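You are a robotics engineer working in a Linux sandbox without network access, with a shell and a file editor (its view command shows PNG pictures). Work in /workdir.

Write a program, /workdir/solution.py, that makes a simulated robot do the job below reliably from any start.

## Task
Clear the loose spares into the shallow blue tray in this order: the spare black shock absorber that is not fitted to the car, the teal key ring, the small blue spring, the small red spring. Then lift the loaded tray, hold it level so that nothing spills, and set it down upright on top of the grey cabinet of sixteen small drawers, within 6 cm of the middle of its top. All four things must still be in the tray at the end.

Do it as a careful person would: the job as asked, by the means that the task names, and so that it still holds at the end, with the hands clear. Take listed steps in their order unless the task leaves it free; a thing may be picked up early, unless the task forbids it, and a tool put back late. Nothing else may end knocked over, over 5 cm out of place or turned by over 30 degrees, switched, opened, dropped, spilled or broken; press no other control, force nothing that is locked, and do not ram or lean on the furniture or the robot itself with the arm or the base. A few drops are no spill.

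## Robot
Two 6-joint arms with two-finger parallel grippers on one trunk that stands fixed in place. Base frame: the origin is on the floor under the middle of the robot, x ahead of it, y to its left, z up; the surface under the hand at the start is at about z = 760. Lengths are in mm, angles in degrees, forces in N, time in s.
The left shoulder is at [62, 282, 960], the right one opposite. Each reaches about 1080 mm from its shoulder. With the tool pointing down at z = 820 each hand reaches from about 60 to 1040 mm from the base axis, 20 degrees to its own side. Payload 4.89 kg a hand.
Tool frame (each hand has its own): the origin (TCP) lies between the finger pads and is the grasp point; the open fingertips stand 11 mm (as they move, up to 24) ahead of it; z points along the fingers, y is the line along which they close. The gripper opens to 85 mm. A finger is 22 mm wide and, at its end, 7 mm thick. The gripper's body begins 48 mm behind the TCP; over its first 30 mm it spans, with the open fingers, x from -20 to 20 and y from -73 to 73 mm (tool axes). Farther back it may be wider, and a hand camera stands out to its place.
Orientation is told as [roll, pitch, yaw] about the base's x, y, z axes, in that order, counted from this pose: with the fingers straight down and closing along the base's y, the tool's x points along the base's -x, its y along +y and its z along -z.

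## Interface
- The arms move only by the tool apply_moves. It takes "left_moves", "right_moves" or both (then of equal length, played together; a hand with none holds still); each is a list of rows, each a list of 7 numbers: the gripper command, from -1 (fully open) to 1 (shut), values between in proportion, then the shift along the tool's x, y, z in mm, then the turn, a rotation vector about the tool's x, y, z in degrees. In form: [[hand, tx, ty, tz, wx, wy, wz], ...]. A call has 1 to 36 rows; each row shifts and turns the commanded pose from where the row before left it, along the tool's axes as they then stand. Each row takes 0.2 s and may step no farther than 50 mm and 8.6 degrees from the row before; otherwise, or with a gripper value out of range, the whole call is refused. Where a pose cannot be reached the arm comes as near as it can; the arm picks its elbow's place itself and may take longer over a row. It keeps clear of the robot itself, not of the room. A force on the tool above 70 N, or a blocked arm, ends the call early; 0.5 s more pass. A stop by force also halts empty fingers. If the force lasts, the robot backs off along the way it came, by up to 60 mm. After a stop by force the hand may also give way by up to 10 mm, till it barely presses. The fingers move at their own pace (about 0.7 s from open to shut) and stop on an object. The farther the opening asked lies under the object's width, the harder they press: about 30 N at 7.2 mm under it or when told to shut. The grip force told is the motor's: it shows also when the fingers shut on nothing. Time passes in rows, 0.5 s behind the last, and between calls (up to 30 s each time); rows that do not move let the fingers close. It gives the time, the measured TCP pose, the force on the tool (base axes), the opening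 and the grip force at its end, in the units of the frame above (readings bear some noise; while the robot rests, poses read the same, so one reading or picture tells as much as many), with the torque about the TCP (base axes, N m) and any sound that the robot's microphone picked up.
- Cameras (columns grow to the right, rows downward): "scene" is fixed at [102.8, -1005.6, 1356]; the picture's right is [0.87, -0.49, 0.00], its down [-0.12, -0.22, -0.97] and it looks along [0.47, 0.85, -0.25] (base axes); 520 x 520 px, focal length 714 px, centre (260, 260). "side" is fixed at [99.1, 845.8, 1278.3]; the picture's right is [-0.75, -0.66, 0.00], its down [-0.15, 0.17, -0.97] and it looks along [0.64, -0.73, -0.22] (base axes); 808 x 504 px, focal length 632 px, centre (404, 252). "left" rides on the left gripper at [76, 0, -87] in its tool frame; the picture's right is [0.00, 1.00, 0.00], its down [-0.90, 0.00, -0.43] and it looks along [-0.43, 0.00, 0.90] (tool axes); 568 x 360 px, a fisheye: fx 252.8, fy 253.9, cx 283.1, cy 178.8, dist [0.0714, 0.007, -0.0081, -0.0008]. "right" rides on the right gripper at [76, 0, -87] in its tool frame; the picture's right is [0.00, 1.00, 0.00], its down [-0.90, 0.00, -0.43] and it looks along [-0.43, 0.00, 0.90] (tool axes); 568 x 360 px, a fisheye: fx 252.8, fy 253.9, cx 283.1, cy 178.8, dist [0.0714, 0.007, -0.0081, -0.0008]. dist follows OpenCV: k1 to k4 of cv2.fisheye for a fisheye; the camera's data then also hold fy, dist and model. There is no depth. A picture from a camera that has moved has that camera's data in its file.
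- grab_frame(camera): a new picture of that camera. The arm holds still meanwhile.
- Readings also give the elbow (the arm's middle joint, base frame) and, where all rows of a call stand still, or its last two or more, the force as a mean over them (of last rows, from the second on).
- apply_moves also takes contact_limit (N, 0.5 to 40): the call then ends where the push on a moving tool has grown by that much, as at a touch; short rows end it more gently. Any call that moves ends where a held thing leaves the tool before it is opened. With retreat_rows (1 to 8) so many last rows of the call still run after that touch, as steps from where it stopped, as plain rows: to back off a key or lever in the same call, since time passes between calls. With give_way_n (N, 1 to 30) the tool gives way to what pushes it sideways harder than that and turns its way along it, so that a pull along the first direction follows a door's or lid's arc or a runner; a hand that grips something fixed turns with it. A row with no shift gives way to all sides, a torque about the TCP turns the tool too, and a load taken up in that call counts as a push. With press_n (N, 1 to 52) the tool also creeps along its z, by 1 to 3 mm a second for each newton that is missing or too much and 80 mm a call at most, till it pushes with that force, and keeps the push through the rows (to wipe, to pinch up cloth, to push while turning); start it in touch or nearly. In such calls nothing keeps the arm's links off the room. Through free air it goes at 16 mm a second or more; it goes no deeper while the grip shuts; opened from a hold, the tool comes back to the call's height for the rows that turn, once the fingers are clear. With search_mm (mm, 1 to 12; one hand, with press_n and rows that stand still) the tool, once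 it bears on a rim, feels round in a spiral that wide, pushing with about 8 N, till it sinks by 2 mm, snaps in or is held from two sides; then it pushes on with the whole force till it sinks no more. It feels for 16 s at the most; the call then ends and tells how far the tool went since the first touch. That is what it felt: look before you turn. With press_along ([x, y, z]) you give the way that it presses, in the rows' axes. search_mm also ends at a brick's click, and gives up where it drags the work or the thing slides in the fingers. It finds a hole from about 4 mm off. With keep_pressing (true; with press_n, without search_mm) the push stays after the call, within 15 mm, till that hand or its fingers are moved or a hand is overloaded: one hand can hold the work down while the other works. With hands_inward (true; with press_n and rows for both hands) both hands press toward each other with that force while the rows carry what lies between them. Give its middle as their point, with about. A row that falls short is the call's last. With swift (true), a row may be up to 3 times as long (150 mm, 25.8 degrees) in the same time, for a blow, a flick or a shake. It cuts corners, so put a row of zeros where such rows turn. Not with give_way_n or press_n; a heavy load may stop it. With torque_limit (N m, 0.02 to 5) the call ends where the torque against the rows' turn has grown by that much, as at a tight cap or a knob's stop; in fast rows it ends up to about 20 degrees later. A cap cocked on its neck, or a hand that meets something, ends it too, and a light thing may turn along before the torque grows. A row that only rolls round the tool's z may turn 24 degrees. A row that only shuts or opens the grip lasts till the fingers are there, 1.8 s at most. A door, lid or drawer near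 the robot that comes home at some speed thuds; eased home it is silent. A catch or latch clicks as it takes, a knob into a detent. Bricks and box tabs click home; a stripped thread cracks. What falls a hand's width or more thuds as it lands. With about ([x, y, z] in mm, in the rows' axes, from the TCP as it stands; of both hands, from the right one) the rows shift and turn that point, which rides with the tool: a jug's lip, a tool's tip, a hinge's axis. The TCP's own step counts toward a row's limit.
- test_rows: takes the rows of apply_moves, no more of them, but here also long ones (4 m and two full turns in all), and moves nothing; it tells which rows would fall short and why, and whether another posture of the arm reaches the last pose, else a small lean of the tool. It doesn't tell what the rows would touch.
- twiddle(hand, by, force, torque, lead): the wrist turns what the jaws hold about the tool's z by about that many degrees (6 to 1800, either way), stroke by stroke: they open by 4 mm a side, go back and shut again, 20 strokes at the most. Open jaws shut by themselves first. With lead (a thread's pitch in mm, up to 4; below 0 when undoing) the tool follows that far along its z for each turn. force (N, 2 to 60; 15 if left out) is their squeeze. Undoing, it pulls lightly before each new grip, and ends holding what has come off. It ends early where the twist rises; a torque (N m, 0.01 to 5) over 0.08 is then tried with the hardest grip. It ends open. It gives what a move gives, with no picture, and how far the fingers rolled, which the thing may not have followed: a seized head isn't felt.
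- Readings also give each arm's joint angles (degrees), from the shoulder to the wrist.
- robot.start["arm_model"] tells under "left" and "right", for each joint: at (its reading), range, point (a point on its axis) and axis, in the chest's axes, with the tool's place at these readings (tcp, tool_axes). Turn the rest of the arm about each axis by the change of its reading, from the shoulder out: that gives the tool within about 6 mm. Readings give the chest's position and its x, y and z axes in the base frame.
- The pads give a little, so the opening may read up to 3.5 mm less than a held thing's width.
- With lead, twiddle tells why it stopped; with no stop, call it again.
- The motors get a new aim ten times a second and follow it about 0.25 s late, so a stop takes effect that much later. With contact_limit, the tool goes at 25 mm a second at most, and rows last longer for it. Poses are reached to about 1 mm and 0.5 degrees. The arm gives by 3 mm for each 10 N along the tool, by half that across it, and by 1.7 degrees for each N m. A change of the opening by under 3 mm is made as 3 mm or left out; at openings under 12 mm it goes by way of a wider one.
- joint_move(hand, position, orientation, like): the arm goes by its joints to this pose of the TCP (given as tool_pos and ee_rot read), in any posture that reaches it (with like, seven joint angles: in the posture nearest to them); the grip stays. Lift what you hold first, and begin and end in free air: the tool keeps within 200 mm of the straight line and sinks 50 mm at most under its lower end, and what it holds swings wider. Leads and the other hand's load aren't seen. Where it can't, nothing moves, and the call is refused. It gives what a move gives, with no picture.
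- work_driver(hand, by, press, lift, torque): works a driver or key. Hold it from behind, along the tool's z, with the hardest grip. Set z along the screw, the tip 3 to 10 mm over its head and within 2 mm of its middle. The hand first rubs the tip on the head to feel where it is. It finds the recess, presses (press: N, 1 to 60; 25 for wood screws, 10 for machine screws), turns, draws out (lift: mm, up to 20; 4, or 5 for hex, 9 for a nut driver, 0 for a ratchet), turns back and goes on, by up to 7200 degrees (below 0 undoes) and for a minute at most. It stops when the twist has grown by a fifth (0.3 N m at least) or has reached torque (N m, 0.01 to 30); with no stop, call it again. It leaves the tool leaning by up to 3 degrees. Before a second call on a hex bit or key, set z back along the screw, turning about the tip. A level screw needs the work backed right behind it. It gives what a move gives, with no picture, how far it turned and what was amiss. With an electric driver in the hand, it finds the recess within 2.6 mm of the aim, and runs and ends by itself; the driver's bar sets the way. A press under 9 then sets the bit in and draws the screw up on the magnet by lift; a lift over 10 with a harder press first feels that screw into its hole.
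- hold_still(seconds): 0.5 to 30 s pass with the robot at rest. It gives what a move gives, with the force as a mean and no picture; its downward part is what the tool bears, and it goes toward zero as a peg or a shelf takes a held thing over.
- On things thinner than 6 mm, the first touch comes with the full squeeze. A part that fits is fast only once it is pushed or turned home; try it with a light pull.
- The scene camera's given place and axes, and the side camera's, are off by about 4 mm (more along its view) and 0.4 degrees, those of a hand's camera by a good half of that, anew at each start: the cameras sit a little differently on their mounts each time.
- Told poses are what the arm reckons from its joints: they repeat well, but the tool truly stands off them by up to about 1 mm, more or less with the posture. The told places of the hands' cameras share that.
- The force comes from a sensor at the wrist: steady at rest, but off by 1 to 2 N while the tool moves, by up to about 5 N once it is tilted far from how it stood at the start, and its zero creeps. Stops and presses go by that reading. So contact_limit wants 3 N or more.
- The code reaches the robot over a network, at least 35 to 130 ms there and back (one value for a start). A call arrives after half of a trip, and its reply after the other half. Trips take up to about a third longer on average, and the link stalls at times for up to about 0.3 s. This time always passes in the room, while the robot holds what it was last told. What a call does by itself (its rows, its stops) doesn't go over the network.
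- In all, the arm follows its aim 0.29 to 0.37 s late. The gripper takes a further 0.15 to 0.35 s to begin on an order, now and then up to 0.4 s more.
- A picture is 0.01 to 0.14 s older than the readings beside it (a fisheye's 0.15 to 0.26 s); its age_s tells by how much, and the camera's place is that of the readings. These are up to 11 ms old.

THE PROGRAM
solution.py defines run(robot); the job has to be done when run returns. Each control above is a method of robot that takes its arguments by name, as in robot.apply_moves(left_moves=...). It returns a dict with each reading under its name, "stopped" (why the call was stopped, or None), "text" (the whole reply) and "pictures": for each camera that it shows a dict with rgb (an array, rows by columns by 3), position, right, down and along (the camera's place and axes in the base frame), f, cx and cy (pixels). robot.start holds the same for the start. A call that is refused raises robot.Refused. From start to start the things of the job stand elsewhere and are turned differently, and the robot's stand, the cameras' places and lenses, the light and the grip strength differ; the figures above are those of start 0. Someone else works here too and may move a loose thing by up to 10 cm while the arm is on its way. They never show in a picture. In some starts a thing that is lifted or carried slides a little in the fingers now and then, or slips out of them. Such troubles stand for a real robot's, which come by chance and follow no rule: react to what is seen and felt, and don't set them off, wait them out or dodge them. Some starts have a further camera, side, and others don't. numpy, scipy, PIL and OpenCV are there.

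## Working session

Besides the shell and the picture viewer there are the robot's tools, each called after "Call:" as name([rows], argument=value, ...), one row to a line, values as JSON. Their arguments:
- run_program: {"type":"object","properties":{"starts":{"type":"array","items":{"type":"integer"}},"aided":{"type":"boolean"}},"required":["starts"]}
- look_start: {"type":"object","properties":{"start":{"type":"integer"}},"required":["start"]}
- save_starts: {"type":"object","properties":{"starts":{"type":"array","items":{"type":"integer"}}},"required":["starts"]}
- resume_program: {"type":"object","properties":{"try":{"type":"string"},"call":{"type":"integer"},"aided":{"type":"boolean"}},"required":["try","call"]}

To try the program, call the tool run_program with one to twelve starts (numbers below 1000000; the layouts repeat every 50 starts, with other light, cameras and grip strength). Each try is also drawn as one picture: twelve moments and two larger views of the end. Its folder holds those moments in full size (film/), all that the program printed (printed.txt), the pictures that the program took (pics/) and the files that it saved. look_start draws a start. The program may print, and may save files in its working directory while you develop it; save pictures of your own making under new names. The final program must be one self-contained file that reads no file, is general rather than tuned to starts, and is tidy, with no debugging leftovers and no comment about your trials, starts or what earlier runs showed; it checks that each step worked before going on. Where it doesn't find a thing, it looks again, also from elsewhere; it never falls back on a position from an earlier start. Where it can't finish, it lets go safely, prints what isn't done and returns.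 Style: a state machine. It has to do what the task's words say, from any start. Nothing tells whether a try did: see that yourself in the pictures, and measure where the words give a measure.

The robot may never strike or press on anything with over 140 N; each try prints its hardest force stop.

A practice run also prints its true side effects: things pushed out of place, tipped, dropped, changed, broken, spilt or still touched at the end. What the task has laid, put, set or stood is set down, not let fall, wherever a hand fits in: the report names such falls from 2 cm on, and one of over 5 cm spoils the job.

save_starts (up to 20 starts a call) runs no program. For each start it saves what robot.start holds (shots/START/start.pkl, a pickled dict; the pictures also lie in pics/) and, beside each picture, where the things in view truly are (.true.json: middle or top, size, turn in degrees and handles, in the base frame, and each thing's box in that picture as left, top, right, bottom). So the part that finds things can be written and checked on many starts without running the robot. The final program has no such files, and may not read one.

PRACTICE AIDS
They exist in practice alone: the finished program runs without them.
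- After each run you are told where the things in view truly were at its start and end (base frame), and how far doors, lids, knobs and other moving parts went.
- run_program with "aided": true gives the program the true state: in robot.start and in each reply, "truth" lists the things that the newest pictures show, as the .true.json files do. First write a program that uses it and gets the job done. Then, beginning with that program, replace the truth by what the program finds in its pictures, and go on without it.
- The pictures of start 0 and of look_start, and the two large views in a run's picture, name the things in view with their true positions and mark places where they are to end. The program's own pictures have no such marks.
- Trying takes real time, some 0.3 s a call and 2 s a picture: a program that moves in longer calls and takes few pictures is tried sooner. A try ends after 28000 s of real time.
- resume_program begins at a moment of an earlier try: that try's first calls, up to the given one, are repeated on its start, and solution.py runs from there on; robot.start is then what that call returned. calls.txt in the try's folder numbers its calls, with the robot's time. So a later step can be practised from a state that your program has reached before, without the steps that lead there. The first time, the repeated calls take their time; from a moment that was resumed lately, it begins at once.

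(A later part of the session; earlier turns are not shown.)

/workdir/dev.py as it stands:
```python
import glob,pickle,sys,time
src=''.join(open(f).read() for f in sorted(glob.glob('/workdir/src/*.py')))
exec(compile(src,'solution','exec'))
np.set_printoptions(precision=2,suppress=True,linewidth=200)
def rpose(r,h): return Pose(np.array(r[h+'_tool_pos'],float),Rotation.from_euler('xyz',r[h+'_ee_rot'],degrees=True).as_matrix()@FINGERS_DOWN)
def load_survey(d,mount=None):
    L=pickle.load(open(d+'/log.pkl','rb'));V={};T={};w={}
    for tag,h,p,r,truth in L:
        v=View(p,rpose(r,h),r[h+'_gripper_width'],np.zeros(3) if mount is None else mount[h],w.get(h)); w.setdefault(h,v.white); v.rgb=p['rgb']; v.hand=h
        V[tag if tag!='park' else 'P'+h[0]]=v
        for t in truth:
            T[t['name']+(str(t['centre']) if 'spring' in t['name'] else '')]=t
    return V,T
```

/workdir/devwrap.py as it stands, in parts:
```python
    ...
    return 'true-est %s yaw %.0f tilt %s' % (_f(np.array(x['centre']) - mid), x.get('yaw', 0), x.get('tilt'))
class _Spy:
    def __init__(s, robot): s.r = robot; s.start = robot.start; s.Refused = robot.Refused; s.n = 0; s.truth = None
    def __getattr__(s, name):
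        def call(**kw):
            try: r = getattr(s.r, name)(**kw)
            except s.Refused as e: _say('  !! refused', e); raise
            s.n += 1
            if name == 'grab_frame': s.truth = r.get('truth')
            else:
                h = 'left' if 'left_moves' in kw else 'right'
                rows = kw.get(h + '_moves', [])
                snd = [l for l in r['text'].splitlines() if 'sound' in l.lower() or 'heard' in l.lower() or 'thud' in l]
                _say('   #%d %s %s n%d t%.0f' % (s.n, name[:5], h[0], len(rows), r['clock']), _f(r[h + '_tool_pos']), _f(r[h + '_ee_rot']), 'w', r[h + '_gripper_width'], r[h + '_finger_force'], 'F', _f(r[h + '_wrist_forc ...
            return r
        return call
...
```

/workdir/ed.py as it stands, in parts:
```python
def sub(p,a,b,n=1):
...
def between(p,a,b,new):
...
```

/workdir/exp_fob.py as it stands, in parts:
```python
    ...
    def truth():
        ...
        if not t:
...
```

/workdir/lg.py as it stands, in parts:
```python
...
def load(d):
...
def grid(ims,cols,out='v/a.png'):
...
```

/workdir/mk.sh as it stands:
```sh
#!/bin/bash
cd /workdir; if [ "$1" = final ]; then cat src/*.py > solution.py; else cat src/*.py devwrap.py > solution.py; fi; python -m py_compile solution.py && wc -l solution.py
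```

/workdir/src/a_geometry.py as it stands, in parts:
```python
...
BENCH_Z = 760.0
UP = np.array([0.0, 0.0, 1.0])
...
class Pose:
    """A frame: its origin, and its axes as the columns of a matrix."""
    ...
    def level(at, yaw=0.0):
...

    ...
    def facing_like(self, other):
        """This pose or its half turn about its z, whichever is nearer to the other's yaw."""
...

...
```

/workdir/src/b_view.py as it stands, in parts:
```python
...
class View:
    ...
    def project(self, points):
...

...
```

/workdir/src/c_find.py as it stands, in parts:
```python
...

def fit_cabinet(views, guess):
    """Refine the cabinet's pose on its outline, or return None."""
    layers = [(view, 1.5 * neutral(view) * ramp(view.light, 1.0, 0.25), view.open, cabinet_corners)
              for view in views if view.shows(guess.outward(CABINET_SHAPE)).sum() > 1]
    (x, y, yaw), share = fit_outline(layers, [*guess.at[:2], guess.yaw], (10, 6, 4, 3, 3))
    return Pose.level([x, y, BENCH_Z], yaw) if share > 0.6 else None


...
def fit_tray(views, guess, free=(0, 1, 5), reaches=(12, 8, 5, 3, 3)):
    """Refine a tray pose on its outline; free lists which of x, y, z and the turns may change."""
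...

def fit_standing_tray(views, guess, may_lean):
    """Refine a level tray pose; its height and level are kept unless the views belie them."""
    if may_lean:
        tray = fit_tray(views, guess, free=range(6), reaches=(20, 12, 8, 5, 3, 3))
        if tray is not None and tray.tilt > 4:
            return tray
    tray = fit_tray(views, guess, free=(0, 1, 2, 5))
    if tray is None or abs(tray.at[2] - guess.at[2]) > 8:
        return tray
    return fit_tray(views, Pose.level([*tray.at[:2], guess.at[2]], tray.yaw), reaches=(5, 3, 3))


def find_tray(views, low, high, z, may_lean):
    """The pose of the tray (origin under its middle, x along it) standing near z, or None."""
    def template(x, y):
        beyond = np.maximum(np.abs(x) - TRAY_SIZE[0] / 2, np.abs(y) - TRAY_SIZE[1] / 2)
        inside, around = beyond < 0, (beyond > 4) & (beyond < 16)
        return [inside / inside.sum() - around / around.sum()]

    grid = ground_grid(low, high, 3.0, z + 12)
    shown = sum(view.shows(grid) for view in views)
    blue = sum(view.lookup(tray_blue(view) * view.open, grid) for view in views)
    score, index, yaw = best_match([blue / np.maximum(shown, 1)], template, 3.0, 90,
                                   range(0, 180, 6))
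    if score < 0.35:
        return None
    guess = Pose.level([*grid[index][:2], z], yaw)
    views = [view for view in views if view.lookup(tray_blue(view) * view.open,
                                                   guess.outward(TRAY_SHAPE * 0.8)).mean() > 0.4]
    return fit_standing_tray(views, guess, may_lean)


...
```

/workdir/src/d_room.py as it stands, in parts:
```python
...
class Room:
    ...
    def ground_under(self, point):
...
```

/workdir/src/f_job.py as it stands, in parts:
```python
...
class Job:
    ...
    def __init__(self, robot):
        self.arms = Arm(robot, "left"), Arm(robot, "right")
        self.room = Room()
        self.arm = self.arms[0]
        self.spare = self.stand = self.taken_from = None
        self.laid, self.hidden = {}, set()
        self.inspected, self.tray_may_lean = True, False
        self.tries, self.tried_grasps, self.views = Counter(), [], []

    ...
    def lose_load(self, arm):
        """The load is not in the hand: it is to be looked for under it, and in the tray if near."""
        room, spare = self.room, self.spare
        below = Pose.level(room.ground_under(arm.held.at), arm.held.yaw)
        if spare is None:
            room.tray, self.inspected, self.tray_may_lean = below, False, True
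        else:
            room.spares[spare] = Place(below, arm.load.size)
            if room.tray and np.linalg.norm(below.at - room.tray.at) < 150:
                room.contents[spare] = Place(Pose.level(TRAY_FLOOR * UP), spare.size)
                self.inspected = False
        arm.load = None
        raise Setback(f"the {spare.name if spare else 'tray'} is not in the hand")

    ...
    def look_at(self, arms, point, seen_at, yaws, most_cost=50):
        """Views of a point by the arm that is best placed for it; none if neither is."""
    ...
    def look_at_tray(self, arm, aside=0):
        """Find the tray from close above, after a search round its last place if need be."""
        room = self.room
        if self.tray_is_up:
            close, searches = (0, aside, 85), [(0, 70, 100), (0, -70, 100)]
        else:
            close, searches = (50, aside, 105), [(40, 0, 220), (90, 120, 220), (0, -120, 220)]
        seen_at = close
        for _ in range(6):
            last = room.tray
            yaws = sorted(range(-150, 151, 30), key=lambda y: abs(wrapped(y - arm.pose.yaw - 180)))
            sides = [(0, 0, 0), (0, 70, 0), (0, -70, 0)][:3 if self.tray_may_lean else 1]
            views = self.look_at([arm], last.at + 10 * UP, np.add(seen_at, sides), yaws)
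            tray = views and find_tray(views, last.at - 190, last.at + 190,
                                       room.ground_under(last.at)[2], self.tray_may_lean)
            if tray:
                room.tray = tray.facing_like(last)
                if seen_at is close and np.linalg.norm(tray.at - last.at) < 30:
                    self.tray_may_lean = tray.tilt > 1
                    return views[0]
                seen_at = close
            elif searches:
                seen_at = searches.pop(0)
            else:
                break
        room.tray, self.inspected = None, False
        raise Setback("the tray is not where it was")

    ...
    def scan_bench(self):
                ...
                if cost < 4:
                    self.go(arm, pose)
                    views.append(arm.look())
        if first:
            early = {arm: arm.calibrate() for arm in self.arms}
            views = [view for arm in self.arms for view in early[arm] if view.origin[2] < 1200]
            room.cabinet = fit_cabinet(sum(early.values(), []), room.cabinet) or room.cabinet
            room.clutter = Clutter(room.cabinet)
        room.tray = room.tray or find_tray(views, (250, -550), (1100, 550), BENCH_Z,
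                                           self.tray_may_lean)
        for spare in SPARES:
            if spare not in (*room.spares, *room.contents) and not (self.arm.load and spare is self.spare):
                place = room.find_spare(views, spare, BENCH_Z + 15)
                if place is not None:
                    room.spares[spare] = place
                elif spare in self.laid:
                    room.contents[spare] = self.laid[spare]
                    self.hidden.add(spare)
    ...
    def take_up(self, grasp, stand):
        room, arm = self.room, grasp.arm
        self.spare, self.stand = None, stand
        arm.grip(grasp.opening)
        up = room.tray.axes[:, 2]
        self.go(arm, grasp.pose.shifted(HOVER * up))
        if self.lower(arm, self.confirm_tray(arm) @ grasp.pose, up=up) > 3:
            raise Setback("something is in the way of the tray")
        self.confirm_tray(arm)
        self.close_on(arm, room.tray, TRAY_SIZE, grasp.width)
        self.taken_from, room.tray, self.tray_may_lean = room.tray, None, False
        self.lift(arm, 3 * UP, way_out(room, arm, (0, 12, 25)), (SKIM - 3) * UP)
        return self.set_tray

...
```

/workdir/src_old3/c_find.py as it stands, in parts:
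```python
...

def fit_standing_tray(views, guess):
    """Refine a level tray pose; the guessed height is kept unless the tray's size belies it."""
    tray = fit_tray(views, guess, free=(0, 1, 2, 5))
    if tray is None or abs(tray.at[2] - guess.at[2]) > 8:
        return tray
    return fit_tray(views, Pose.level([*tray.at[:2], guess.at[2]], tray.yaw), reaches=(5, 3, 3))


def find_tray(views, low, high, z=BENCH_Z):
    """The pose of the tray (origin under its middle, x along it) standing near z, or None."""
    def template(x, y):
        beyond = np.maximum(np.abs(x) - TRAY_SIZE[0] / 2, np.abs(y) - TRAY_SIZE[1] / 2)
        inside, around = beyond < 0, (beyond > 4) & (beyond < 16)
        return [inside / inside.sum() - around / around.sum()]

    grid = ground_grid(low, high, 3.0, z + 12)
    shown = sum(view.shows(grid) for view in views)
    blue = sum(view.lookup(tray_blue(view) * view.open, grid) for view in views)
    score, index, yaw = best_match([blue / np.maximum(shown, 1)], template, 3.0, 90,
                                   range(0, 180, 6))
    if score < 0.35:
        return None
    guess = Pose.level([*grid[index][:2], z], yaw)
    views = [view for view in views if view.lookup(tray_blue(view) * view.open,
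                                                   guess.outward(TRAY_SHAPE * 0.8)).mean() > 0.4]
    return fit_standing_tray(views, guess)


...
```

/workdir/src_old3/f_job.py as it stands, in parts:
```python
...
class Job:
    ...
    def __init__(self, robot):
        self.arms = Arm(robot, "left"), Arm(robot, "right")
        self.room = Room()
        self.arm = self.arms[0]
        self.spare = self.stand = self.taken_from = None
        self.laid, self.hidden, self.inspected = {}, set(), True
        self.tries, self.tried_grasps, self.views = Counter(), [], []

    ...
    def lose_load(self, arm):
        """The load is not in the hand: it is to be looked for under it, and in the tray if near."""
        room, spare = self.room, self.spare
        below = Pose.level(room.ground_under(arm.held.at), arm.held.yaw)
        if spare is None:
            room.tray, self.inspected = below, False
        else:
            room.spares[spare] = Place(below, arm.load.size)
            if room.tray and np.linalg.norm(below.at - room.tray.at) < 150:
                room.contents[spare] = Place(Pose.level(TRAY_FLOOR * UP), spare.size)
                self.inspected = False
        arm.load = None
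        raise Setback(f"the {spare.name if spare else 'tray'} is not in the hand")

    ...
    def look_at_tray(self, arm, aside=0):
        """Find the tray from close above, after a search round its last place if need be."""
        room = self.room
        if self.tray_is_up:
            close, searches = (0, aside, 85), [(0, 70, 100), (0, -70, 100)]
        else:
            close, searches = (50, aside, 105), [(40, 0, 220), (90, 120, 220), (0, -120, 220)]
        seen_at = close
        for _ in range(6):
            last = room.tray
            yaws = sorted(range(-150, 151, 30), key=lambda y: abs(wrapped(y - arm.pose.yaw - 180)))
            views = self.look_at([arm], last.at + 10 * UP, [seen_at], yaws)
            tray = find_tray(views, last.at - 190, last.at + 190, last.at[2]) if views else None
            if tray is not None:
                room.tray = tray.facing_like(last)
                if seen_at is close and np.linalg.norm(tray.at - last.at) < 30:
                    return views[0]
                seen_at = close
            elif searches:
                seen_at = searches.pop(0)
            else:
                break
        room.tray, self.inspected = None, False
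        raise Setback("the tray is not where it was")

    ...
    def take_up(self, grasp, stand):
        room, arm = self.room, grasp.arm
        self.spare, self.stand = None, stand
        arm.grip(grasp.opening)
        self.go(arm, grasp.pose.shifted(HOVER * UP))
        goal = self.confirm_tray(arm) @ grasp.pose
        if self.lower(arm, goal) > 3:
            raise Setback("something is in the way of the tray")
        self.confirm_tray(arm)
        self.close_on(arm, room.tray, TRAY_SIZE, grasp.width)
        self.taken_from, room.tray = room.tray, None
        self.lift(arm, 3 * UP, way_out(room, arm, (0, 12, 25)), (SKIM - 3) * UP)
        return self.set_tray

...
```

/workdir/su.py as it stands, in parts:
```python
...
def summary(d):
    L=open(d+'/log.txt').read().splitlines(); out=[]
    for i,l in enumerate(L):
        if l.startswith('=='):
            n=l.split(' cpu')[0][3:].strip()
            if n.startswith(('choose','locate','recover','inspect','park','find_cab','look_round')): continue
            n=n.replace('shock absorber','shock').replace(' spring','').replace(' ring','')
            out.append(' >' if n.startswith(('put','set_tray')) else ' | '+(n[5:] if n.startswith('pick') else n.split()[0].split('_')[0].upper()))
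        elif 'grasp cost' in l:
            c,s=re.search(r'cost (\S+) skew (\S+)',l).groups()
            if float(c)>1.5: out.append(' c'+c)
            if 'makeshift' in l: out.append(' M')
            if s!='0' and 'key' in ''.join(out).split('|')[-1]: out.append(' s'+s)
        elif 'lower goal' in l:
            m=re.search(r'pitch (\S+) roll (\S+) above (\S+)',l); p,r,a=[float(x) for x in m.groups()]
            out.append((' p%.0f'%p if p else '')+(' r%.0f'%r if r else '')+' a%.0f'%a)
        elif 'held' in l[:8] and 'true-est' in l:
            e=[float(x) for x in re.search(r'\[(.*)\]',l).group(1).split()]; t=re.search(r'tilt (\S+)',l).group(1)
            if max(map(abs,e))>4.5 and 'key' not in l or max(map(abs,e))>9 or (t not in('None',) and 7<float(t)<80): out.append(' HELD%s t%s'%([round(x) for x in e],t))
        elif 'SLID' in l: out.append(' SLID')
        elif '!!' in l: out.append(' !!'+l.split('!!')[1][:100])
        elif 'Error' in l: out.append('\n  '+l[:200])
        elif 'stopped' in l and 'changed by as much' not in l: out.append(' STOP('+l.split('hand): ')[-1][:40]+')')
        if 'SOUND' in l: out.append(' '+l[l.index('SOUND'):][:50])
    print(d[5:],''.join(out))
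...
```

```bash
cd /workdir && python - <<'E'
from ed import *
A='e_arm.py'; J='f_job.py'; C='c_find.py'
between(C,'def fit_standing_tray','def find_tray','''def fit_standing_tray(views, guess):
    """Refine a level tray pose; it stays level and as high unless the views belie that."""
    tray = fit_tray(views, guess, free=range(6), reaches=(20, 12, 8, 5, 3, 3))
    if tray is not None and tray.tilt > 4:
        return tray
    tray = fit_tray(views, guess, free=(0, 1, 2, 5))
    if tray is None or abs(tray.at[2] - guess.at[2]) > 8:
        return tray
    return fit_tray(views, Pose.level([*tray.at[:2], guess.at[2]], tray.yaw), reaches=(5, 3, 3))


''')
sub(C,'def find_tray(views, low, high, z, may_lean):','def find_tray(views, low, high, z=BENCH_Z):')
sub(C,'(views, guess, may_lean)','(views, guess)')
sub(J,'''        self.laid, self.hidden = {}, set()
        self.inspected, self.tray_may_lean = True, False
''','''        self.laid, self.hidden, self.inspected = {}, set(), True
''')
sub(J,'''            room.tray, self.inspected, self.tray_may_lean = below, False, True
''','''            room.tray, self.inspected = below, False
''')
between(J,'            sides = [(0, 0, 0)','            elif searches:','''            views = self.look_at([arm], last.at + 10 * UP, [seen_at], yaws)
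            tray = views and find_tray(views, last.at - 190, last.at + 190, last.at[2])
            if tray:
                room.tray = tray.facing_like(last)
                if seen_at is close and np.linalg.norm(tray.at - last.at) < 30:
                    return views[0]
                seen_at = close
''')
sub(J,'last.at + 190, last.at[2])','last.at + 190,\n                                       room.ground_under(last.at)[2])')
sub(J,'''            self.tray_may_lean = True
''','')
sub(J,', BENCH_Z,\n                                           self.tray_may_lean)',')')
sub(J,'self.taken_from, room.tray, self.tray_may_lean = room.tray, None, False','self.taken_from, room.tray = room.tray, None')
s=open('devwrap.py').read()
s=s.replace('''            try: r = getattr(s.r, name)(**kw)
''','''            try: r = _inject(s, kw) if name == 'apply_moves' and _due(kw) else getattr(s.r, name)(**kw)
''')
s=s.replace('class _Spy:','''_DROPS = [2]; _RNG = []
def _due(kw):
    job = _JOB[0]; rows = kw.get('left_moves') or kw.get('right_moves')
    if not _RNG: _RNG.append(np.random.default_rng(int(_time.time() * 1000) % 100000))
    return _DROPS[0] > 0 and _STATE[0] == 'set_tray' and job.stand is None and job.arm.load and len(kw) == 1 and len(rows) > 9 and _RNG[0].random() < 0.85
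def _inject(s, kw):
    _DROPS[0] -= 1; (key, rows), = kw.items(); k = int(_RNG[0].uniform(0, 1) ** 1.3 * (len(rows) - 4))
    s.r.apply_moves(**{key: rows[:k] + [[-1.0] + r[1:] for r in rows[k:k + 4]]})
    r = dict(s.r.apply_moves(**{key: [[1.0, 0, 0, 0, 0, 0, 0]]})); r['stopped'] = 'stopped INJECTED row %d of %d: the held thing left the tool' % (k, len(rows))
    return r
class _Spy:''',1)
open('devwrap.py','w').write(s)
s=open('su.py').read()
s=s.replace("        elif '!!' in l:","        elif 'INJECTED' in l: out.append(' DROP z'+re.search(r'\\[\\S+ \\S+ (\\d+)',l).group(1))\n        elif '!!' in l:")
open('su.py','w').write(s)
E
./mk.sh; cat su.sh; grep -n "may_lean" src/*
```

```text
1909 solution.py
#!/bin/bash
cd /workdir; python su.py "$@" | sed -E 's/ the (shock absorber|key ring)//g; s/something is in the way of/BLOCKED/g; s/does not show under the hand/NOSHOW/g; s/is not where it was/GONE/g; s/lose_load is not in the hand/LOST/g; s/STOP\(the held thing left[^)]*\)/LEFT/g'
```

Call:
run_program(starts=[64,52,55,56,61,62,69,71], aided=true)

```text
start 64: the program ran to its end; ended at 341 s after 156 calls; force stops 0; side effects: none; picture: runs/018_start64/film.png
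truly, at the start (base frame, mm): shock absorber middle [884.0, -228.0, 781.0], turned -90.0 degrees; parts tray middle [504.0, 59.0, 770.0], turned -151.0 degrees; key ring middle [943.0, 23.0, 777.0], turned 92.0 degrees; shock spring middle [748.0, -148.0, 772.0], turned 10.0 degrees; shock spring middle [622.0, 46.0, 772.0], turned -117.0 degrees; small parts cabinet top top [985.0, 315.0, 1060.0], turned -90.0 degrees
truly, at the end (base frame, mm): shock absorber middle [962.0, 321.0, 1072.0], turned 48.0 degrees; parts tray middle [985.0, 317.0, 1070.0], turned 170.0 degrees; key ring middle [1006.0, 312.0, 1067.0], turned 60.0 degrees; shock spring middle [981.0, 308.0, 1076.0], turned 128.0 degrees; shock spring middle [956.0, 343.0, 1076.0], turned -130.0 degrees; small parts cabinet top top [985.0, 315.0, 1060.0], turned -90.0 degrees; wire spool middle [400.0, -300.0, 775.0], turned -90.0 degrees
truly, parts that move: upper wheel nuts drawer slides from 0 (shut) to 125 (open) mm: 0 at the start, 0 to 0 on the way, 0 at the end; upper washers drawer slides from 0 (shut) to 125 (open) mm: 0 at the start, 0 to 0 on the way, 0 at the end; drive pins drawer slides from 0 (shut) to 125 (open) mm: 0 at the start, 0 to 0 on the way, 0 at the end; lower wheel nuts drawer slides from 0 (shut) to 125 (open) mm: 0 at the start, 0 to 0 on the way, 0 at the end; upper screws drawer slides from 0 (shut) to 125 (open) mm: 0 at the start, 0 to 0 on the way, 0 at the end; lower washers drawer slides from 0 (shut) to 125 (open) mm: 0 at the start, 0 to 0 on the way, 0 at the end; shocks drawer slides from 0 (shut) to 125 (open) mm: 0 at the start, 0 to 0 on the way, 0 at the end; lower screws drawer slides from 0 (shut) to 125 (open) mm: 0 at the start, 0 to 0 on the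 way, 0 at the end
Done: the loaded tray stands 1 mm from the middle of the cabinet's top.

start 52: the program ran to its end; ended at 296 s after 149 calls; force stops 0; side effects: none; picture: runs/018_start52/film.png
truly, at the start (base frame, mm): shock absorber middle [884.0, -228.0, 781.0], turned -90.0 degrees; parts tray middle [627.0, 33.0, 770.0], turned 14.0 degrees; key ring middle [840.0, 27.0, 777.0], turned 62.0 degrees; shock spring middle [790.0, 169.0, 772.0], turned -126.0 degrees; shock spring middle [763.0, 55.0, 772.0], turned 21.0 degrees; small parts cabinet top top [985.0, 315.0, 1060.0], turned -90.0 degrees; car work stand middle [560.0, -125.0, 785.0], turned 0.0 degrees
truly, at the end (base frame, mm): shock absorber middle [958.0, 320.0, 1072.0], turned 47.0 degrees; parts tray middle [978.0, 315.0, 1070.0], turned -10.0 degrees; key ring middle [1000.0, 312.0, 1067.0], turned 56.0 degrees; shock spring middle [987.0, 317.0, 1076.0], turned -150.0 degrees; shock spring middle [949.0, 341.0, 1076.0], turned -14.0 degrees; small parts cabinet top top [985.0, 315.0, 1060.0], turned -90.0 degrees; wire spool middle [400.0, -300.0, 775.0], turned -90.0 degrees
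truly, parts that move: upper wheel nuts drawer slides from 0 (shut) to 125 (open) mm: 0 at the start, 0 to 0 on the way, 0 at the end; upper washers drawer slides from 0 (shut) to 125 (open) mm: 0 at the start, 0 to 0 on the way, 0 at the end; drive pins drawer slides from 0 (shut) to 125 (open) mm: 0 at the start, 0 to 0 on the way, 0 at the end; lower wheel nuts drawer slides from 0 (shut) to 125 (open) mm: 0 at the start, 0 to 0 on the way, 0 at the end; upper screws drawer slides from 0 (shut) to 125 (open) mm: 0 at the start, 0 to 0 on the way, 0 at the end; lower washers drawer slides from 0 (shut) to 125 (open) mm: 0 at the start, 0 to 0 on the way, 0 at the end; shocks drawer slides from 0 (shut) to 125 (open) mm: 0 at the start, 0 to 0 on the way, 0 at the end; lower screws drawer slides from 0 (shut) to 125 (open) mm: 0 at the start, 0 to 0 on the way, 0 at the end
Done: the loaded tray stands 8 mm from the middle of the cabinet's top.

start 55: the program ran to its end; ended at 626 s after 341 calls; force stops 0; side effects: none; picture: runs/018_start55/film.png
truly, at the start (base frame, mm): shock absorber middle [834.0, -228.0, 781.0], turned -90.0 degrees; parts tray middle [784.0, 226.0, 770.0], turned 71.0 degrees; key ring middle [832.0, -10.0, 777.0], turned -87.0 degrees; shock spring middle [722.0, -36.0, 772.0], turned 27.0 degrees; shock spring middle [607.0, -166.0, 772.0], turned -164.0 degrees; small parts cabinet top top [935.0, 315.0, 1060.0], turned -90.0 degrees
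truly, at the end (base frame, mm): shock absorber middle [940.0, 287.0, 1072.0], turned -12.0 degrees; parts tray middle [931.0, 315.0, 1070.0], turned -10.0 degrees; key ring middle [899.0, 313.0, 1067.0], turned 62.0 degrees; shock spring middle [951.0, 302.0, 1071.0], turned 80.0 degrees; shock spring middle [952.0, 326.0, 1071.0], turned 174.0 degrees; small parts cabinet top top [935.0, 315.0, 1060.0], turned -90.0 degrees; wire spool middle [350.0, -300.0, 775.0], turned -90.0 degrees
truly, parts that move: upper wheel nuts drawer slides from 0 (shut) to 125 (open) mm: 0 at the start, 0 to 0 on the way, 0 at the end; upper washers drawer slides from 0 (shut) to 125 (open) mm: 0 at the start, 0 to 0 on the way, 0 at the end; drive pins drawer slides from 0 (shut) to 125 (open) mm: 0 at the start, 0 to 0 on the way, 0 at the end; lower wheel nuts drawer slides from 0 (shut) to 125 (open) mm: 0 at the start, 0 to 0 on the way, 0 at the end; upper screws drawer slides from 0 (shut) to 125 (open) mm: 0 at the start, 0 to 0 on the way, 0 at the end; lower washers drawer slides from 0 (shut) to 125 (open) mm: 0 at the start, 0 to 0 on the way, 0 at the end; shocks drawer slides from 0 (shut) to 125 (open) mm: 0 at the start, 0 to 0 on the way, 0 at the end; lower screws drawer slides from 0 (shut) to 125 (open) mm: 0 at the start, 0 to 0 on the way, 0 at the end
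Setback: the tray is not in the hand.
Setback: the tray is not in the hand.
Setback: the tray is not where it was.
Setback: the tray is not in the hand.
The red spring does not show in the tray.
Done: the loaded tray stands 1 mm from the middle of the cabinet's top.

start 56: the program ran to its end; ended at 639 s after 345 calls; force stops 0; side effects: none; picture: runs/018_start56/film.png
truly, at the start (base frame, mm): shock absorber middle [834.0, -278.0, 781.0], turned -90.0 degrees; parts tray middle [624.0, 22.0, 770.0], turned -173.0 degrees; key ring middle [806.0, -42.0, 777.0], turned 50.0 degrees; shock spring middle [696.0, -66.0, 772.0], turned 0.0 degrees; shock spring middle [532.0, 27.0, 772.0], turned -125.0 degrees; small parts cabinet top top [935.0, 265.0, 1060.0], turned -90.0 degrees
truly, at the end (base frame, mm): shock absorber middle [970.0, 254.0, 1072.0], turned 71.0 degrees; parts tray middle [936.0, 264.0, 1070.0], turned 170.0 degrees; key ring middle [920.0, 266.0, 1067.0], turned 70.0 degrees; shock spring middle [963.0, 279.0, 1071.0], turned 153.0 degrees; shock spring middle [749.0, 139.0, 767.0], turned 164.0 degrees; small parts cabinet top top [935.0, 265.0, 1060.0], turned -90.0 degrees; wire spool middle [350.0, -350.0, 775.0], turned -90.0 degrees
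truly, parts that move: upper wheel nuts drawer slides from 0 (shut) to 125 (open) mm: 0 at the start, 0 to 0 on the way, 0 at the end; drive pins drawer slides from 0 (shut) to 125 (open) mm: 0 at the start, 0 to 0 on the way, 0 at the end; upper washers drawer slides from 0 (shut) to 125 (open) mm: 0 at the start, 0 to 0 on the way, 0 at the end; upper screws drawer slides from 0 (shut) to 125 (open) mm: 0 at the start, 0 to 0 on the way, 0 at the end; lower wheel nuts drawer slides from 0 (shut) to 125 (open) mm: 0 at the start, 0 to 0 on the way, 0 at the end; shocks drawer slides from 0 (shut) to 125 (open) mm: 0 at the start, 0 to 0 on the way, 0 at the end; lower washers drawer slides from 0 (shut) to 125 (open) mm: 0 at the start, 0 to 0 on the way, 0 at the end; lower screws drawer slides from 0 (shut) to 125 (open) mm: 0 at the start, 0 to 0 on the way, 0 at the end
Setback: the tray is not in the hand.
Setback: something is in the way of the tray.
Setback: the tray is not in the hand.
The key ring does not show in the tray.
The red spring does not show in the tray.
The red spring was laid in the tray, but could not be made out there again.
Done: the loaded tray stands 0 mm from the middle of the cabinet's top.

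start 61: the program ran to its end; ended at 442 s after 216 calls; force stops 0; side effects: none; picture: runs/018_start61/film.png
truly, at the start (base frame, mm): shock absorber middle [834.0, -278.0, 781.0], turned -90.0 degrees; parts tray middle [633.0, -171.0, 770.0], turned -130.0 degrees; key ring middle [799.0, -100.0, 777.0], turned 24.0 degrees; shock spring middle [614.0, -77.0, 772.0], turned 158.0 degrees; shock spring middle [556.0, -78.0, 772.0], turned 142.0 degrees; small parts cabinet top top [935.0, 265.0, 1060.0], turned -90.0 degrees
truly, at the end (base frame, mm): shock absorber middle [928.0, 289.0, 1072.0], turned -94.0 degrees; parts tray middle [936.0, 265.0, 1070.0], turned 130.0 degrees; key ring middle [951.0, 257.0, 1067.0], turned -130.0 degrees; shock spring middle [835.0, 189.0, 767.0], turned -168.0 degrees; shock spring middle [948.0, 283.0, 1071.0], turned -39.0 degrees; small parts cabinet top top [935.0, 265.0, 1060.0], turned -90.0 degrees; wire spool middle [350.0, -350.0, 775.0], turned -90.0 degrees
truly, parts that move: upper wheel nuts drawer slides from 0 (shut) to 125 (open) mm: 0 at the start, 0 to 0 on the way, 0 at the end; drive pins drawer slides from 0 (shut) to 125 (open) mm: 0 at the start, 0 to 0 on the way, 0 at the end; upper washers drawer slides from 0 (shut) to 125 (open) mm: 0 at the start, 0 to 0 on the way, 0 at the end; upper screws drawer slides from 0 (shut) to 125 (open) mm: 0 at the start, 0 to 0 on the way, 0 at the end; lower wheel nuts drawer slides from 0 (shut) to 125 (open) mm: 0 at the start, 0 to 0 on the way, 0 at the end; shocks drawer slides from 0 (shut) to 125 (open) mm: 0 at the start, 0 to 0 on the way, 0 at the end; lower washers drawer slides from 0 (shut) to 125 (open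) mm: 0 at the start, 0 to 0 on the way, 0 at the end; lower screws drawer slides from 0 (shut) to 125 (open) mm: 0 at the start, 0 to 0 on the way, 0 at the end
Setback: the tray is not in the hand.
Setback: the tray is not in the hand.
Setback: something is in the way of the tray.
Done: the loaded tray stands 2 mm from the middle of the cabinet's top.

start 62: the program ran to its end; ended at 539 s after 276 calls; force stops 0; side effects: none; picture: runs/018_start62/film.png
truly, at the start (base frame, mm): shock absorber middle [834.0, -278.0, 781.0], turned -90.0 degrees; parts tray middle [602.0, 31.0, 770.0], turned -2.0 degrees; key ring middle [790.0, -24.0, 777.0], turned -138.0 degrees; shock spring middle [583.0, -132.0, 772.0], turned 112.0 degrees; shock spring middle [620.0, -178.0, 772.0], turned 162.0 degrees; small parts cabinet top top [935.0, 265.0, 1060.0], turned -90.0 degrees
truly, at the end (base frame, mm): shock absorber middle [916.0, 255.0, 1072.0], turned 121.0 degrees; parts tray middle [936.0, 265.0, 1070.0], turned -10.0 degrees; key ring middle [944.0, 258.0, 1067.0], turned -95.0 degrees; shock spring middle [960.0, 243.0, 1071.0], turned -17.0 degrees; shock spring middle [897.0, 244.0, 1071.0], turned 80.0 degrees; small parts cabinet top top [935.0, 265.0, 1060.0], turned -90.0 degrees; wire spool middle [350.0, -350.0, 775.0], turned -90.0 degrees
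truly, parts that move: upper wheel nuts drawer slides from 0 (shut) to 125 (open) mm: 0 at the start, 0 to 0 on the way, 0 at the end; drive pins drawer slides from 0 (shut) to 125 (open) mm: 0 at the start, 0 to 0 on the way, 0 at the end; upper washers drawer slides from 0 (shut) to 125 (open) mm: 0 at the start, 0 to 0 on the way, 0 at the end; upper screws drawer slides from 0 (shut) to 125 (open) mm: 0 at the start, 0 to 0 on the way, 0 at the end; lower wheel nuts drawer slides from 0 (shut) to 125 (open) mm: 0 at the start, 0 to 0 on the way, 0 at the end; shocks drawer slides from 0 (shut) to 125 (open) mm: 0 at the start, 0 to 0 on the way, 0 at the end; lower washers drawer slides from 0 (shut) to 125 (open) mm: 0 at the start, 0 to 0 on the way, 0 at the end; lower screws drawer slides from 0 (shut) to 125 (open) mm: 0 at the start, 0 to 0 on the way, 0 at the end
Setback: the tray is not in the hand.
The red spring does not show in the tray.
Setback: the red spring does not show under the hand.
Setback: the tray is not in the hand.
Done: the loaded tray stands 1 mm from the middle of the cabinet's top.

start 69: the program ran to its end; ended at 477 s after 228 calls; force stops 0; side effects: none; picture: runs/018_start69/film.png
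truly, at the start (base frame, mm): shock absorber middle [834.0, -228.0, 781.0], turned -90.0 degrees; parts tray middle [776.0, 253.0, 770.0], turned 175.0 degrees; key ring middle [797.0, 17.0, 777.0], turned 148.0 degrees; shock spring middle [556.0, -45.0, 772.0], turned -50.0 degrees; shock spring middle [545.0, -238.0, 772.0], turned 25.0 degrees; small parts cabinet top top [935.0, 315.0, 1060.0], turned -90.0 degrees
truly, at the end (base frame, mm): shock absorber middle [955.0, 305.0, 1072.0], turned 57.0 degrees; parts tray middle [936.0, 315.0, 1070.0], turned 171.0 degrees; key ring middle [917.0, 314.0, 1067.0], turned -118.0 degrees; shock spring middle [926.0, 296.0, 1071.0], turned 156.0 degrees; shock spring middle [971.0, 287.0, 1071.0], turned 171.0 degrees; small parts cabinet top top [935.0, 315.0, 1060.0], turned -90.0 degrees; wire spool middle [350.0, -300.0, 775.0], turned -90.0 degrees
truly, parts that move: upper wheel nuts drawer slides from 0 (shut) to 125 (open) mm: 0 at the start, 0 to 0 on the way, 0 at the end; upper washers drawer slides from 0 (shut) to 125 (open) mm: 0 at the start, 0 to 0 on the way, 0 at the end; drive pins drawer slides from 0 (shut) to 125 (open) mm: 0 at the start, 0 to 0 on the way, 0 at the end; lower wheel nuts drawer slides from 0 (shut) to 125 (open) mm: 0 at the start, 0 to 0 on the way, 0 at the end; upper screws drawer slides from 0 (shut) to 125 (open) mm: 0 at the start, 0 to 0 on the way, 0 at the end; lower washers drawer slides from 0 (shut) to 125 (open) mm: 0 at the start, 0 to 0 on the way, 0 at the end; shocks drawer slides from 0 (shut) to 125 (open) mm: 0 at the start, 0 to 0 on the way, 0 at the end; lower screws drawer slides from 0 (shut) to 125 (open) mm: 0 at the start, 0 to 0 on the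 way, 0 at the end
Setback: the tray is not in the hand.
Setback: the key ring is not in the hand.
Setback: the tray is not in the hand.
Setback: the tray is not in the hand.
Done: the loaded tray stands 1 mm from the middle of the cabinet's top.

start 71: the program ran to its end; ended at 366 s after 193 calls; force stops 0; side effects: none; picture: runs/018_start71/film.png
truly, at the start (base frame, mm): shock absorber middle [834.0, -328.0, 781.0], turned -90.0 degrees; parts tray middle [566.0, -86.0, 770.0], turned 20.0 degrees; key ring middle [871.0, -120.0, 777.0], turned -104.0 degrees; shock spring middle [677.0, -35.0, 772.0], turned 87.0 degrees; shock spring middle [695.0, -76.0, 772.0], turned 96.0 degrees; small parts cabinet top top [935.0, 215.0, 1060.0], turned -90.0 degrees
truly, at the end (base frame, mm): shock absorber middle [914.0, 212.0, 1072.0], turned 58.0 degrees; parts tray middle [935.0, 214.0, 1070.0], turned 0.0 degrees; key ring middle [950.0, 215.0, 1067.0], turned -143.0 degrees; shock spring middle [965.0, 207.0, 1075.0], turned 65.0 degrees; shock spring middle [902.0, 235.0, 1076.0], turned 86.0 degrees; small parts cabinet top top [935.0, 215.0, 1060.0], turned -90.0 degrees; wire spool middle [350.0, -400.0, 775.0], turned -90.0 degrees
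truly, parts that move: drive pins drawer slides from 0 (shut) to 125 (open) mm: 0 at the start, 0 to 0 on the way, 0 at the end; upper wheel nuts drawer slides from 0 (shut) to 125 (open) mm: 0 at the start, 0 to 0 on the way, 0 at the end; upper screws drawer slides from 0 (shut) to 125 (open) mm: 0 at the start, 0 to 0 on the way, 0 at the end; upper washers drawer slides from 0 (shut) to 125 (open) mm: 0 at the start, 0 to 0 on the way, 0 at the end; shocks drawer slides from 0 (shut) to 125 (open) mm: 0 at the start, 0 to 0 on the way, 0 at the end; lower wheel nuts drawer slides from 0 (shut) to 125 (open) mm: 0 at the start, 0 to 0 on the way, 0 at the end; lower screws drawer slides from 0 (shut) to 125 (open) mm: 0 at the start, 0 to 0 on the way, 0 at the end; lower washers drawer slides from 0 (shut) to 125 (open) mm: 0 at the start, 0 to 0 on the way, 0 at the end
Setback: the tray is not in the hand.
Setback: the tray is not in the hand.
Done: the loaded tray stands 1 mm from the middle of the cabinet's top.
```

```bash
cd /workdir && ./su.sh 18 | sed -E 's/\| SCAN.*\| red a-?[0-9]+ > a-?[0-9]+ \| TAKE/.. TAKE/; s/lose_load the tray is not in the hand//g' | cut -c1-520; for s in 56 61; do n=$(grep -n "INJECTED" runs/018_start$s/log.txt | head -1 | cut -d: -f1); echo "--- $s"; sed -n "$n,\$p" runs/018_start$s/log.txt | grep -E "^==|look.*\||INJECT|noted in tray (blue|red)|noted red|look [0-9]+ . $" | grep -v "== choose" | sed -E 's/ cpu [0-9]+//; s/shock abs[^|]*\|//; s/key ring[^|]*\|//' | cut -c1-150 | awk '/look [0-9]+ . $/{printf "%s ", $3; next} {print}' | tail -n 48; done
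```

```text
018_start52  .. TAKE p28 a0 > p28 a6 | FINISH
018_start55  .. TAKE c1.6 p22 a-0 > HELD[0, 0, -6] t4 SLID > p18 a-0 | FINISH
018_start56  .. TAKE p22 a-1 > DROP z948 !!  | SHIFT p-17 r-1 a13 !! take_up BLOCKED the tray | SHIFT p17 a0 > HELD[1, -2, 0] t18 a0 | TAKE p22 a-0 > DROP z1072 !!  | SCAN | SHIFT p5 a-0 > HELD[0, 0, 1] t15 p20 a0 | key c3.1 M p36 a0 | key p12 a-2 > p12 a-0 | TAKE p22 a-0 > p22 a0 | FINISH
018_start61  .. TAKE p22 a-1 > DROP z1057 !!  | SHIFT p11 r10 a0 > HELD[1, -2, 1] t13 p20 a1 | TAKE p16 a0 > DROP z931 !!  | TAKE p-28 a12 !! take_up BLOCKED the tray | TAKE p-22 a-0 > p-22 a-0 | FINISH
018_start62  .. TAKE p22 a-0 > HELD[-1, 0, -15] t0 SLID p22 a-0 | TAKE p16 a1 > DROP z1052 !!  | SCAN | SHIFT p-1 r13 a1 > HELD[1, 1, 0] t13 a-0 | red c5.7 !! pick the red spring NOSHOW | red c6.0 p36 r-4 a-3 > HELD[-2, 1, 1] t53 p36 r-4 a1 | TAKE c1.7 p-28 a1 > DROP z911 !!  | TAKE c1.6 p16 a-0 > p16 a0 | FINISH
018_start64  .. TAKE p28 a-0 > p28 a-0 | FINISH
018_start69  .. TAKE p22 a-0 > DROP z892 !!  | TAKE p22 a-0 > DROP z914 !!  | TAKE p16 a0 > p16 a0 | FINISH
018_start71  .. TAKE p22 a-1 > DROP z1105 !!  | SHIFT a0 > a0 | TAKE p22 a0 > DROP z862 !!  | TAKE p22 a-0 > p22 a0 | FINISH
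--- 56
   #158 look 55 r  parts tra [658.0 61.0 803.0] 180 tilt 18 |  shock spr [619.0 40.0 797.0] -20 tilt 108 | shock spr [696.0 33.0 800.0] -105 tilt 18
   #160 look 56 r  parts tra [626.0 -37.0 792.0] 150 tilt 1 |  shock spr [580.0 -37.0 793.0] -31 tilt 91 | shock spr [645.0 -80.0 798.0] -134 tilt 1
== inspect 
   #167 look 57 r  parts tra [626.0 -36.0 770.0] 150 |  shock spr [581.0 -36.0 771.0] -32 tilt 90 | shock spr [645.0 -79.0 776.0] -134
  noted in tray blue spring [-39.0 -23.5 4.0] yaw 0.0 tilt 0.0 |
  noted in tray red spring [38.0 -26.5 4.0] yaw 0.0 tilt 0.0 |
== take_tray 
58 59 60 == set_tray 
   #177 look 61 l  parts tra [625.0 -37.0 792.0] 150 |  shock spr [581.0 -36.0 793.0] -33 tilt 90 | shock spr [645.0 -79.0 798.0] -134
   #178 apply l n21 t362 [754.3 208.1 1072.4] [0.2 -22.0 -13.9] w 0.0 28.8 F [-0.4 0.1 0.6] stopped INJECTED row 13 of 21: the held thing left the too
== recover 
== inspect 
   #182 look 62 l  parts tra [741.0 179.0 783.0] 156 tilt 15 |  shock spr [772.0 188.0 778.0] 143 tilt 86 | shock spr [797.0 166.0 767.0] 159 tilt 90
63 64   noted in tray blue spring [27.0 27.5 4.0] yaw 0.0 tilt 0.0 |
65 == scan_bench key ring
66 67 68 69 70 71 72 73 74 == shift_tray key ring
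75 76 == set_tray 
   #217 look 78 l  parts tra [741.0 178.0 805.0] 156 tilt 15 | shock spr [772.0 187.0 799.0] 143 tilt 85
   #219 look 79 l  parts tra [595.0 -6.0 792.0] 156 | shock spr [626.0 3.0 793.0] 140 tilt 90
== inspect 
   #225 look 80 l  parts tra [595.0 -5.0 770.0] 156 | shock spr [626.0 3.0 771.0] 140 tilt 90
  noted in tray blue spring [26.0 26.5 4.0] yaw 0.0 tilt 0.0 |
== locate key ring
81 83 84 == locate key ring
85 86 87 88 == locate key ring
89 90 91 92 == locate key ring
93 94 95 96 == locate key ring
97 98 99 100 == locate key ring
101 102 103 104 == locate key ring
105 106 107 108 == locate key ring
109 110 111 112 == locate key ring
113 114 == pick key ring
== locate key ring
   #303 look 115 l  shock spr [750.0 138.0 767.0] 163 tilt 90
116 == pick key ring
117 == put key ring
   #314 look 118 l  shock spr [749.0 139.0 767.0] 164 tilt 90
== inspect key ring
== take_tray 
122 123 124 == set_tray 
   #332 look 125 l  key ring [580.0 1.0 789.0] 57 tilt 180
   #334 look 126 l  parts tra [766.0 265.0 1119.0] 170 |  shock spr [793.0 281.0 1120.0] 154 tilt 90
   #336 look 127 l  parts tra [935.0 265.0 1092.0] 170 |  shock spr [963.0 280.0 1094.0] 154 tilt 90
== inspect 
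   #341 look 128 l  parts tra [936.0 264.0 1070.0] 170 |  shock spr [963.0 279.0 1071.0] 153 tilt 90
  noted in tray blue spring [23.0 16.5 4.0] yaw 0.0 tilt 0.0 |
== finish 
== park 
--- 61
   #144 apply l n31 t314 [736.2 172.5 1057.7] [-0.3 -21.8 -28.7] w 0.0 29.9 F [0.9 1.1 1.5] stopped INJECTED row 20 of 31: the held thing left the too
== recover 
== inspect 
   #148 look 54 l  parts tra [739.0 132.0 783.0] -44 tilt 13 |  shock spr [835.0 189.0 767.0] -168 tilt 90 | shock spr [750.0 135.0 782.0] 105 tilt 98
55   noted in tray blue spring [-10.0 -4.5 4.0] yaw 0.0 tilt 0.0 |
  noted in tray red spring [-3.0 -13.5 4.0] yaw 0.0 tilt 0.0 |
== shift_tray 
56 57 58 == set_tray 
   #159 look 59 l  parts tra [750.0 136.0 805.0] -44 tilt 13 |  shock spr [761.0 139.0 803.0] 103 tilt 99
   #161 look 60 l  parts tra [611.0 8.0 793.0] -43 tilt 1 |  shock spr [623.0 11.0 794.0] 147 tilt 91
== inspect 
   #167 look 61 l  parts tra [610.0 9.0 770.0] -44 |  shock spr [621.0 12.0 771.0] 150 tilt 90
62   noted in tray red spring [-6.0 -6.5 4.0] yaw 0.0 tilt 0.0 |
  noted in tray blue spring [-10.0 -1.5 4.0] yaw 0.0 tilt 0.0 |
== take_tray 
63 64 65 == set_tray 
   #178 look 66 l  parts tra [609.0 9.0 792.0] -44 |  shock spr [621.0 13.0 793.0] 150 tilt 90
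   #179 apply l n20 t377 [660.8 117.0 931.3] [0.0 -15.8 -30.3] w 0.0 19.3 F [0.3 0.5 1.1] stopped INJECTED row 4 of 20: the held thing left the tool
== recover 
== inspect 
   #183 look 67 l  parts tra [640.0 60.0 770.0] -37 |  shock spr [632.0 40.0 771.0] 154 tilt 90
68 69   noted in tray red spring [-7.0 26.5 4.0] yaw 0.0 tilt 0.0 |
  noted in tray blue spring [-10.0 20.5 4.0] yaw 0.0 tilt 0.0 |
== take_tray 
70 71 == recover 
== take_tray 
72 73 74 == set_tray 
   #202 look 75 l  parts tra [640.0 59.0 792.0] -37 |  shock spr [632.0 40.0 793.0] 155 tilt 90
   #205 look 76 l  parts tra [766.0 265.0 1120.0] 130 |  shock spr [779.0 283.0 1121.0] -38 tilt 90
   #207 look 77 l  parts tra [936.0 264.0 1093.0] 130 |  shock spr [949.0 281.0 1094.0] -40 tilt 90
== inspect 
   #212 look 78 l  parts tra [936.0 265.0 1070.0] 130 |  shock spr [948.0 283.0 1071.0] -39 tilt 90
  noted in tray blue spring [-12.0 26.5 4.0] yaw 0.0 tilt 0.0 |
  noted in tray red spring [-5.0 17.5 4.0] yaw 0.0 tilt 0.0 |
== finish 
== park 
```

```bash
cd /workdir && python - <<'E'
from lg import *
ims=[]
for d,idx in (('runs/018_start56',[62,64,80,81,83,84,115]),('runs/018_start61',[55,61,62,69,78])):
    V=load(d)
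    for i in idx:
        v=V[i]; im=np.ascontiguousarray(v.rgb[:,:,::-1]); t=v.truth.get('parts tray')
        c=v.project(np.array((t if d[-1]=='1' or i<81 else v.truth.get('key ring') or [dict(centre=[800,160,770])])[0]['centre'],float)).astype(int)
        im=cv2.getRectSubPix(im,(200,170),(float(c[0]),float(c[1]))); im=cv2.resize(im,None,fx=1.5,fy=1.5,interpolation=cv2.INTER_CUBIC); cv2.putText(im,d[-2:]+' '+str(i),(4,14),0,0.5,(0,255,255),1); ims.append(im)
grid(ims,4)
E
grep -E "noted key|== locate key" runs/018_start56/log.txt | tail -n 22 | cut -c1-140
```

```text
  noted key ring [831.0 174.8 760.0] yaw 157.4 tilt 0.0 [44.0 17.0 7.0] |true-est [-4.0 7.2 -0.5] yaw 146 tilt 180
== locate key ring cpu 40
  noted key ring [831.3 176.0 760.0] yaw 157.7 tilt 0.0 [44.0 17.0 7.0] |true-est [-4.3 6.0 -0.5] yaw 146 tilt 180
== locate key ring cpu 41
  noted key ring [831.3 176.0 760.0] yaw 158.0 tilt 0.0 [44.0 17.0 7.0] |true-est [-4.3 6.0 -0.5] yaw 146 tilt 180
== locate key ring cpu 41
  noted key ring [830.8 176.2 760.0] yaw 157.8 tilt 0.0 [44.0 17.0 7.0] |true-est [-3.8 5.8 -0.5] yaw 146 tilt 180
== locate key ring cpu 42
  noted key ring [831.0 176.2 760.0] yaw 157.7 tilt 0.0 [44.0 17.0 7.0] |true-est [-4.0 5.8 -0.5] yaw 146 tilt 180
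== locate key ring cpu 43
  noted key ring [831.1 176.1 760.0] yaw 158.3 tilt 0.0 [44.0 17.0 7.0] |true-est [-4.1 5.9 -0.5] yaw 146 tilt 180
== locate key ring cpu 43
  noted key ring [831.6 175.7 760.0] yaw 157.6 tilt 0.0 [44.0 17.0 7.0] |true-est [-4.6 6.3 -0.5] yaw 146 tilt 180
== locate key ring cpu 44
  noted key ring [831.6 175.8 760.0] yaw 157.6 tilt 0.0 [44.0 17.0 7.0] |true-est [-4.6 6.2 -0.5] yaw 146 tilt 180
== locate key ring cpu 45
  noted key ring [831.0 176.0 760.0] yaw 157.8 tilt 0.0 [44.0 17.0 7.0] |true-est [-4.0 6.0 -0.5] yaw 146 tilt 180
== locate key ring cpu 45
  noted key ring [831.2 176.3 760.0] yaw 158.4 tilt 0.0 [44.0 17.0 7.0] |true-est [-4.2 5.7 -0.5] yaw 146 tilt 180
  noted key ring [770.5 155.3 760.0] yaw 158.4 tilt 0.3 [44.0 17.0 7.0] |true-est [56.5 26.7 -0.5] yaw 146 tilt 180
== locate key ring cpu 48
  noted key ring [770.5 155.7 760.0] yaw 157.3 tilt 0.0 [44.0 17.0 7.0] |true-est [-4.5 6.3 -0.5] yaw 146 tilt 180
```

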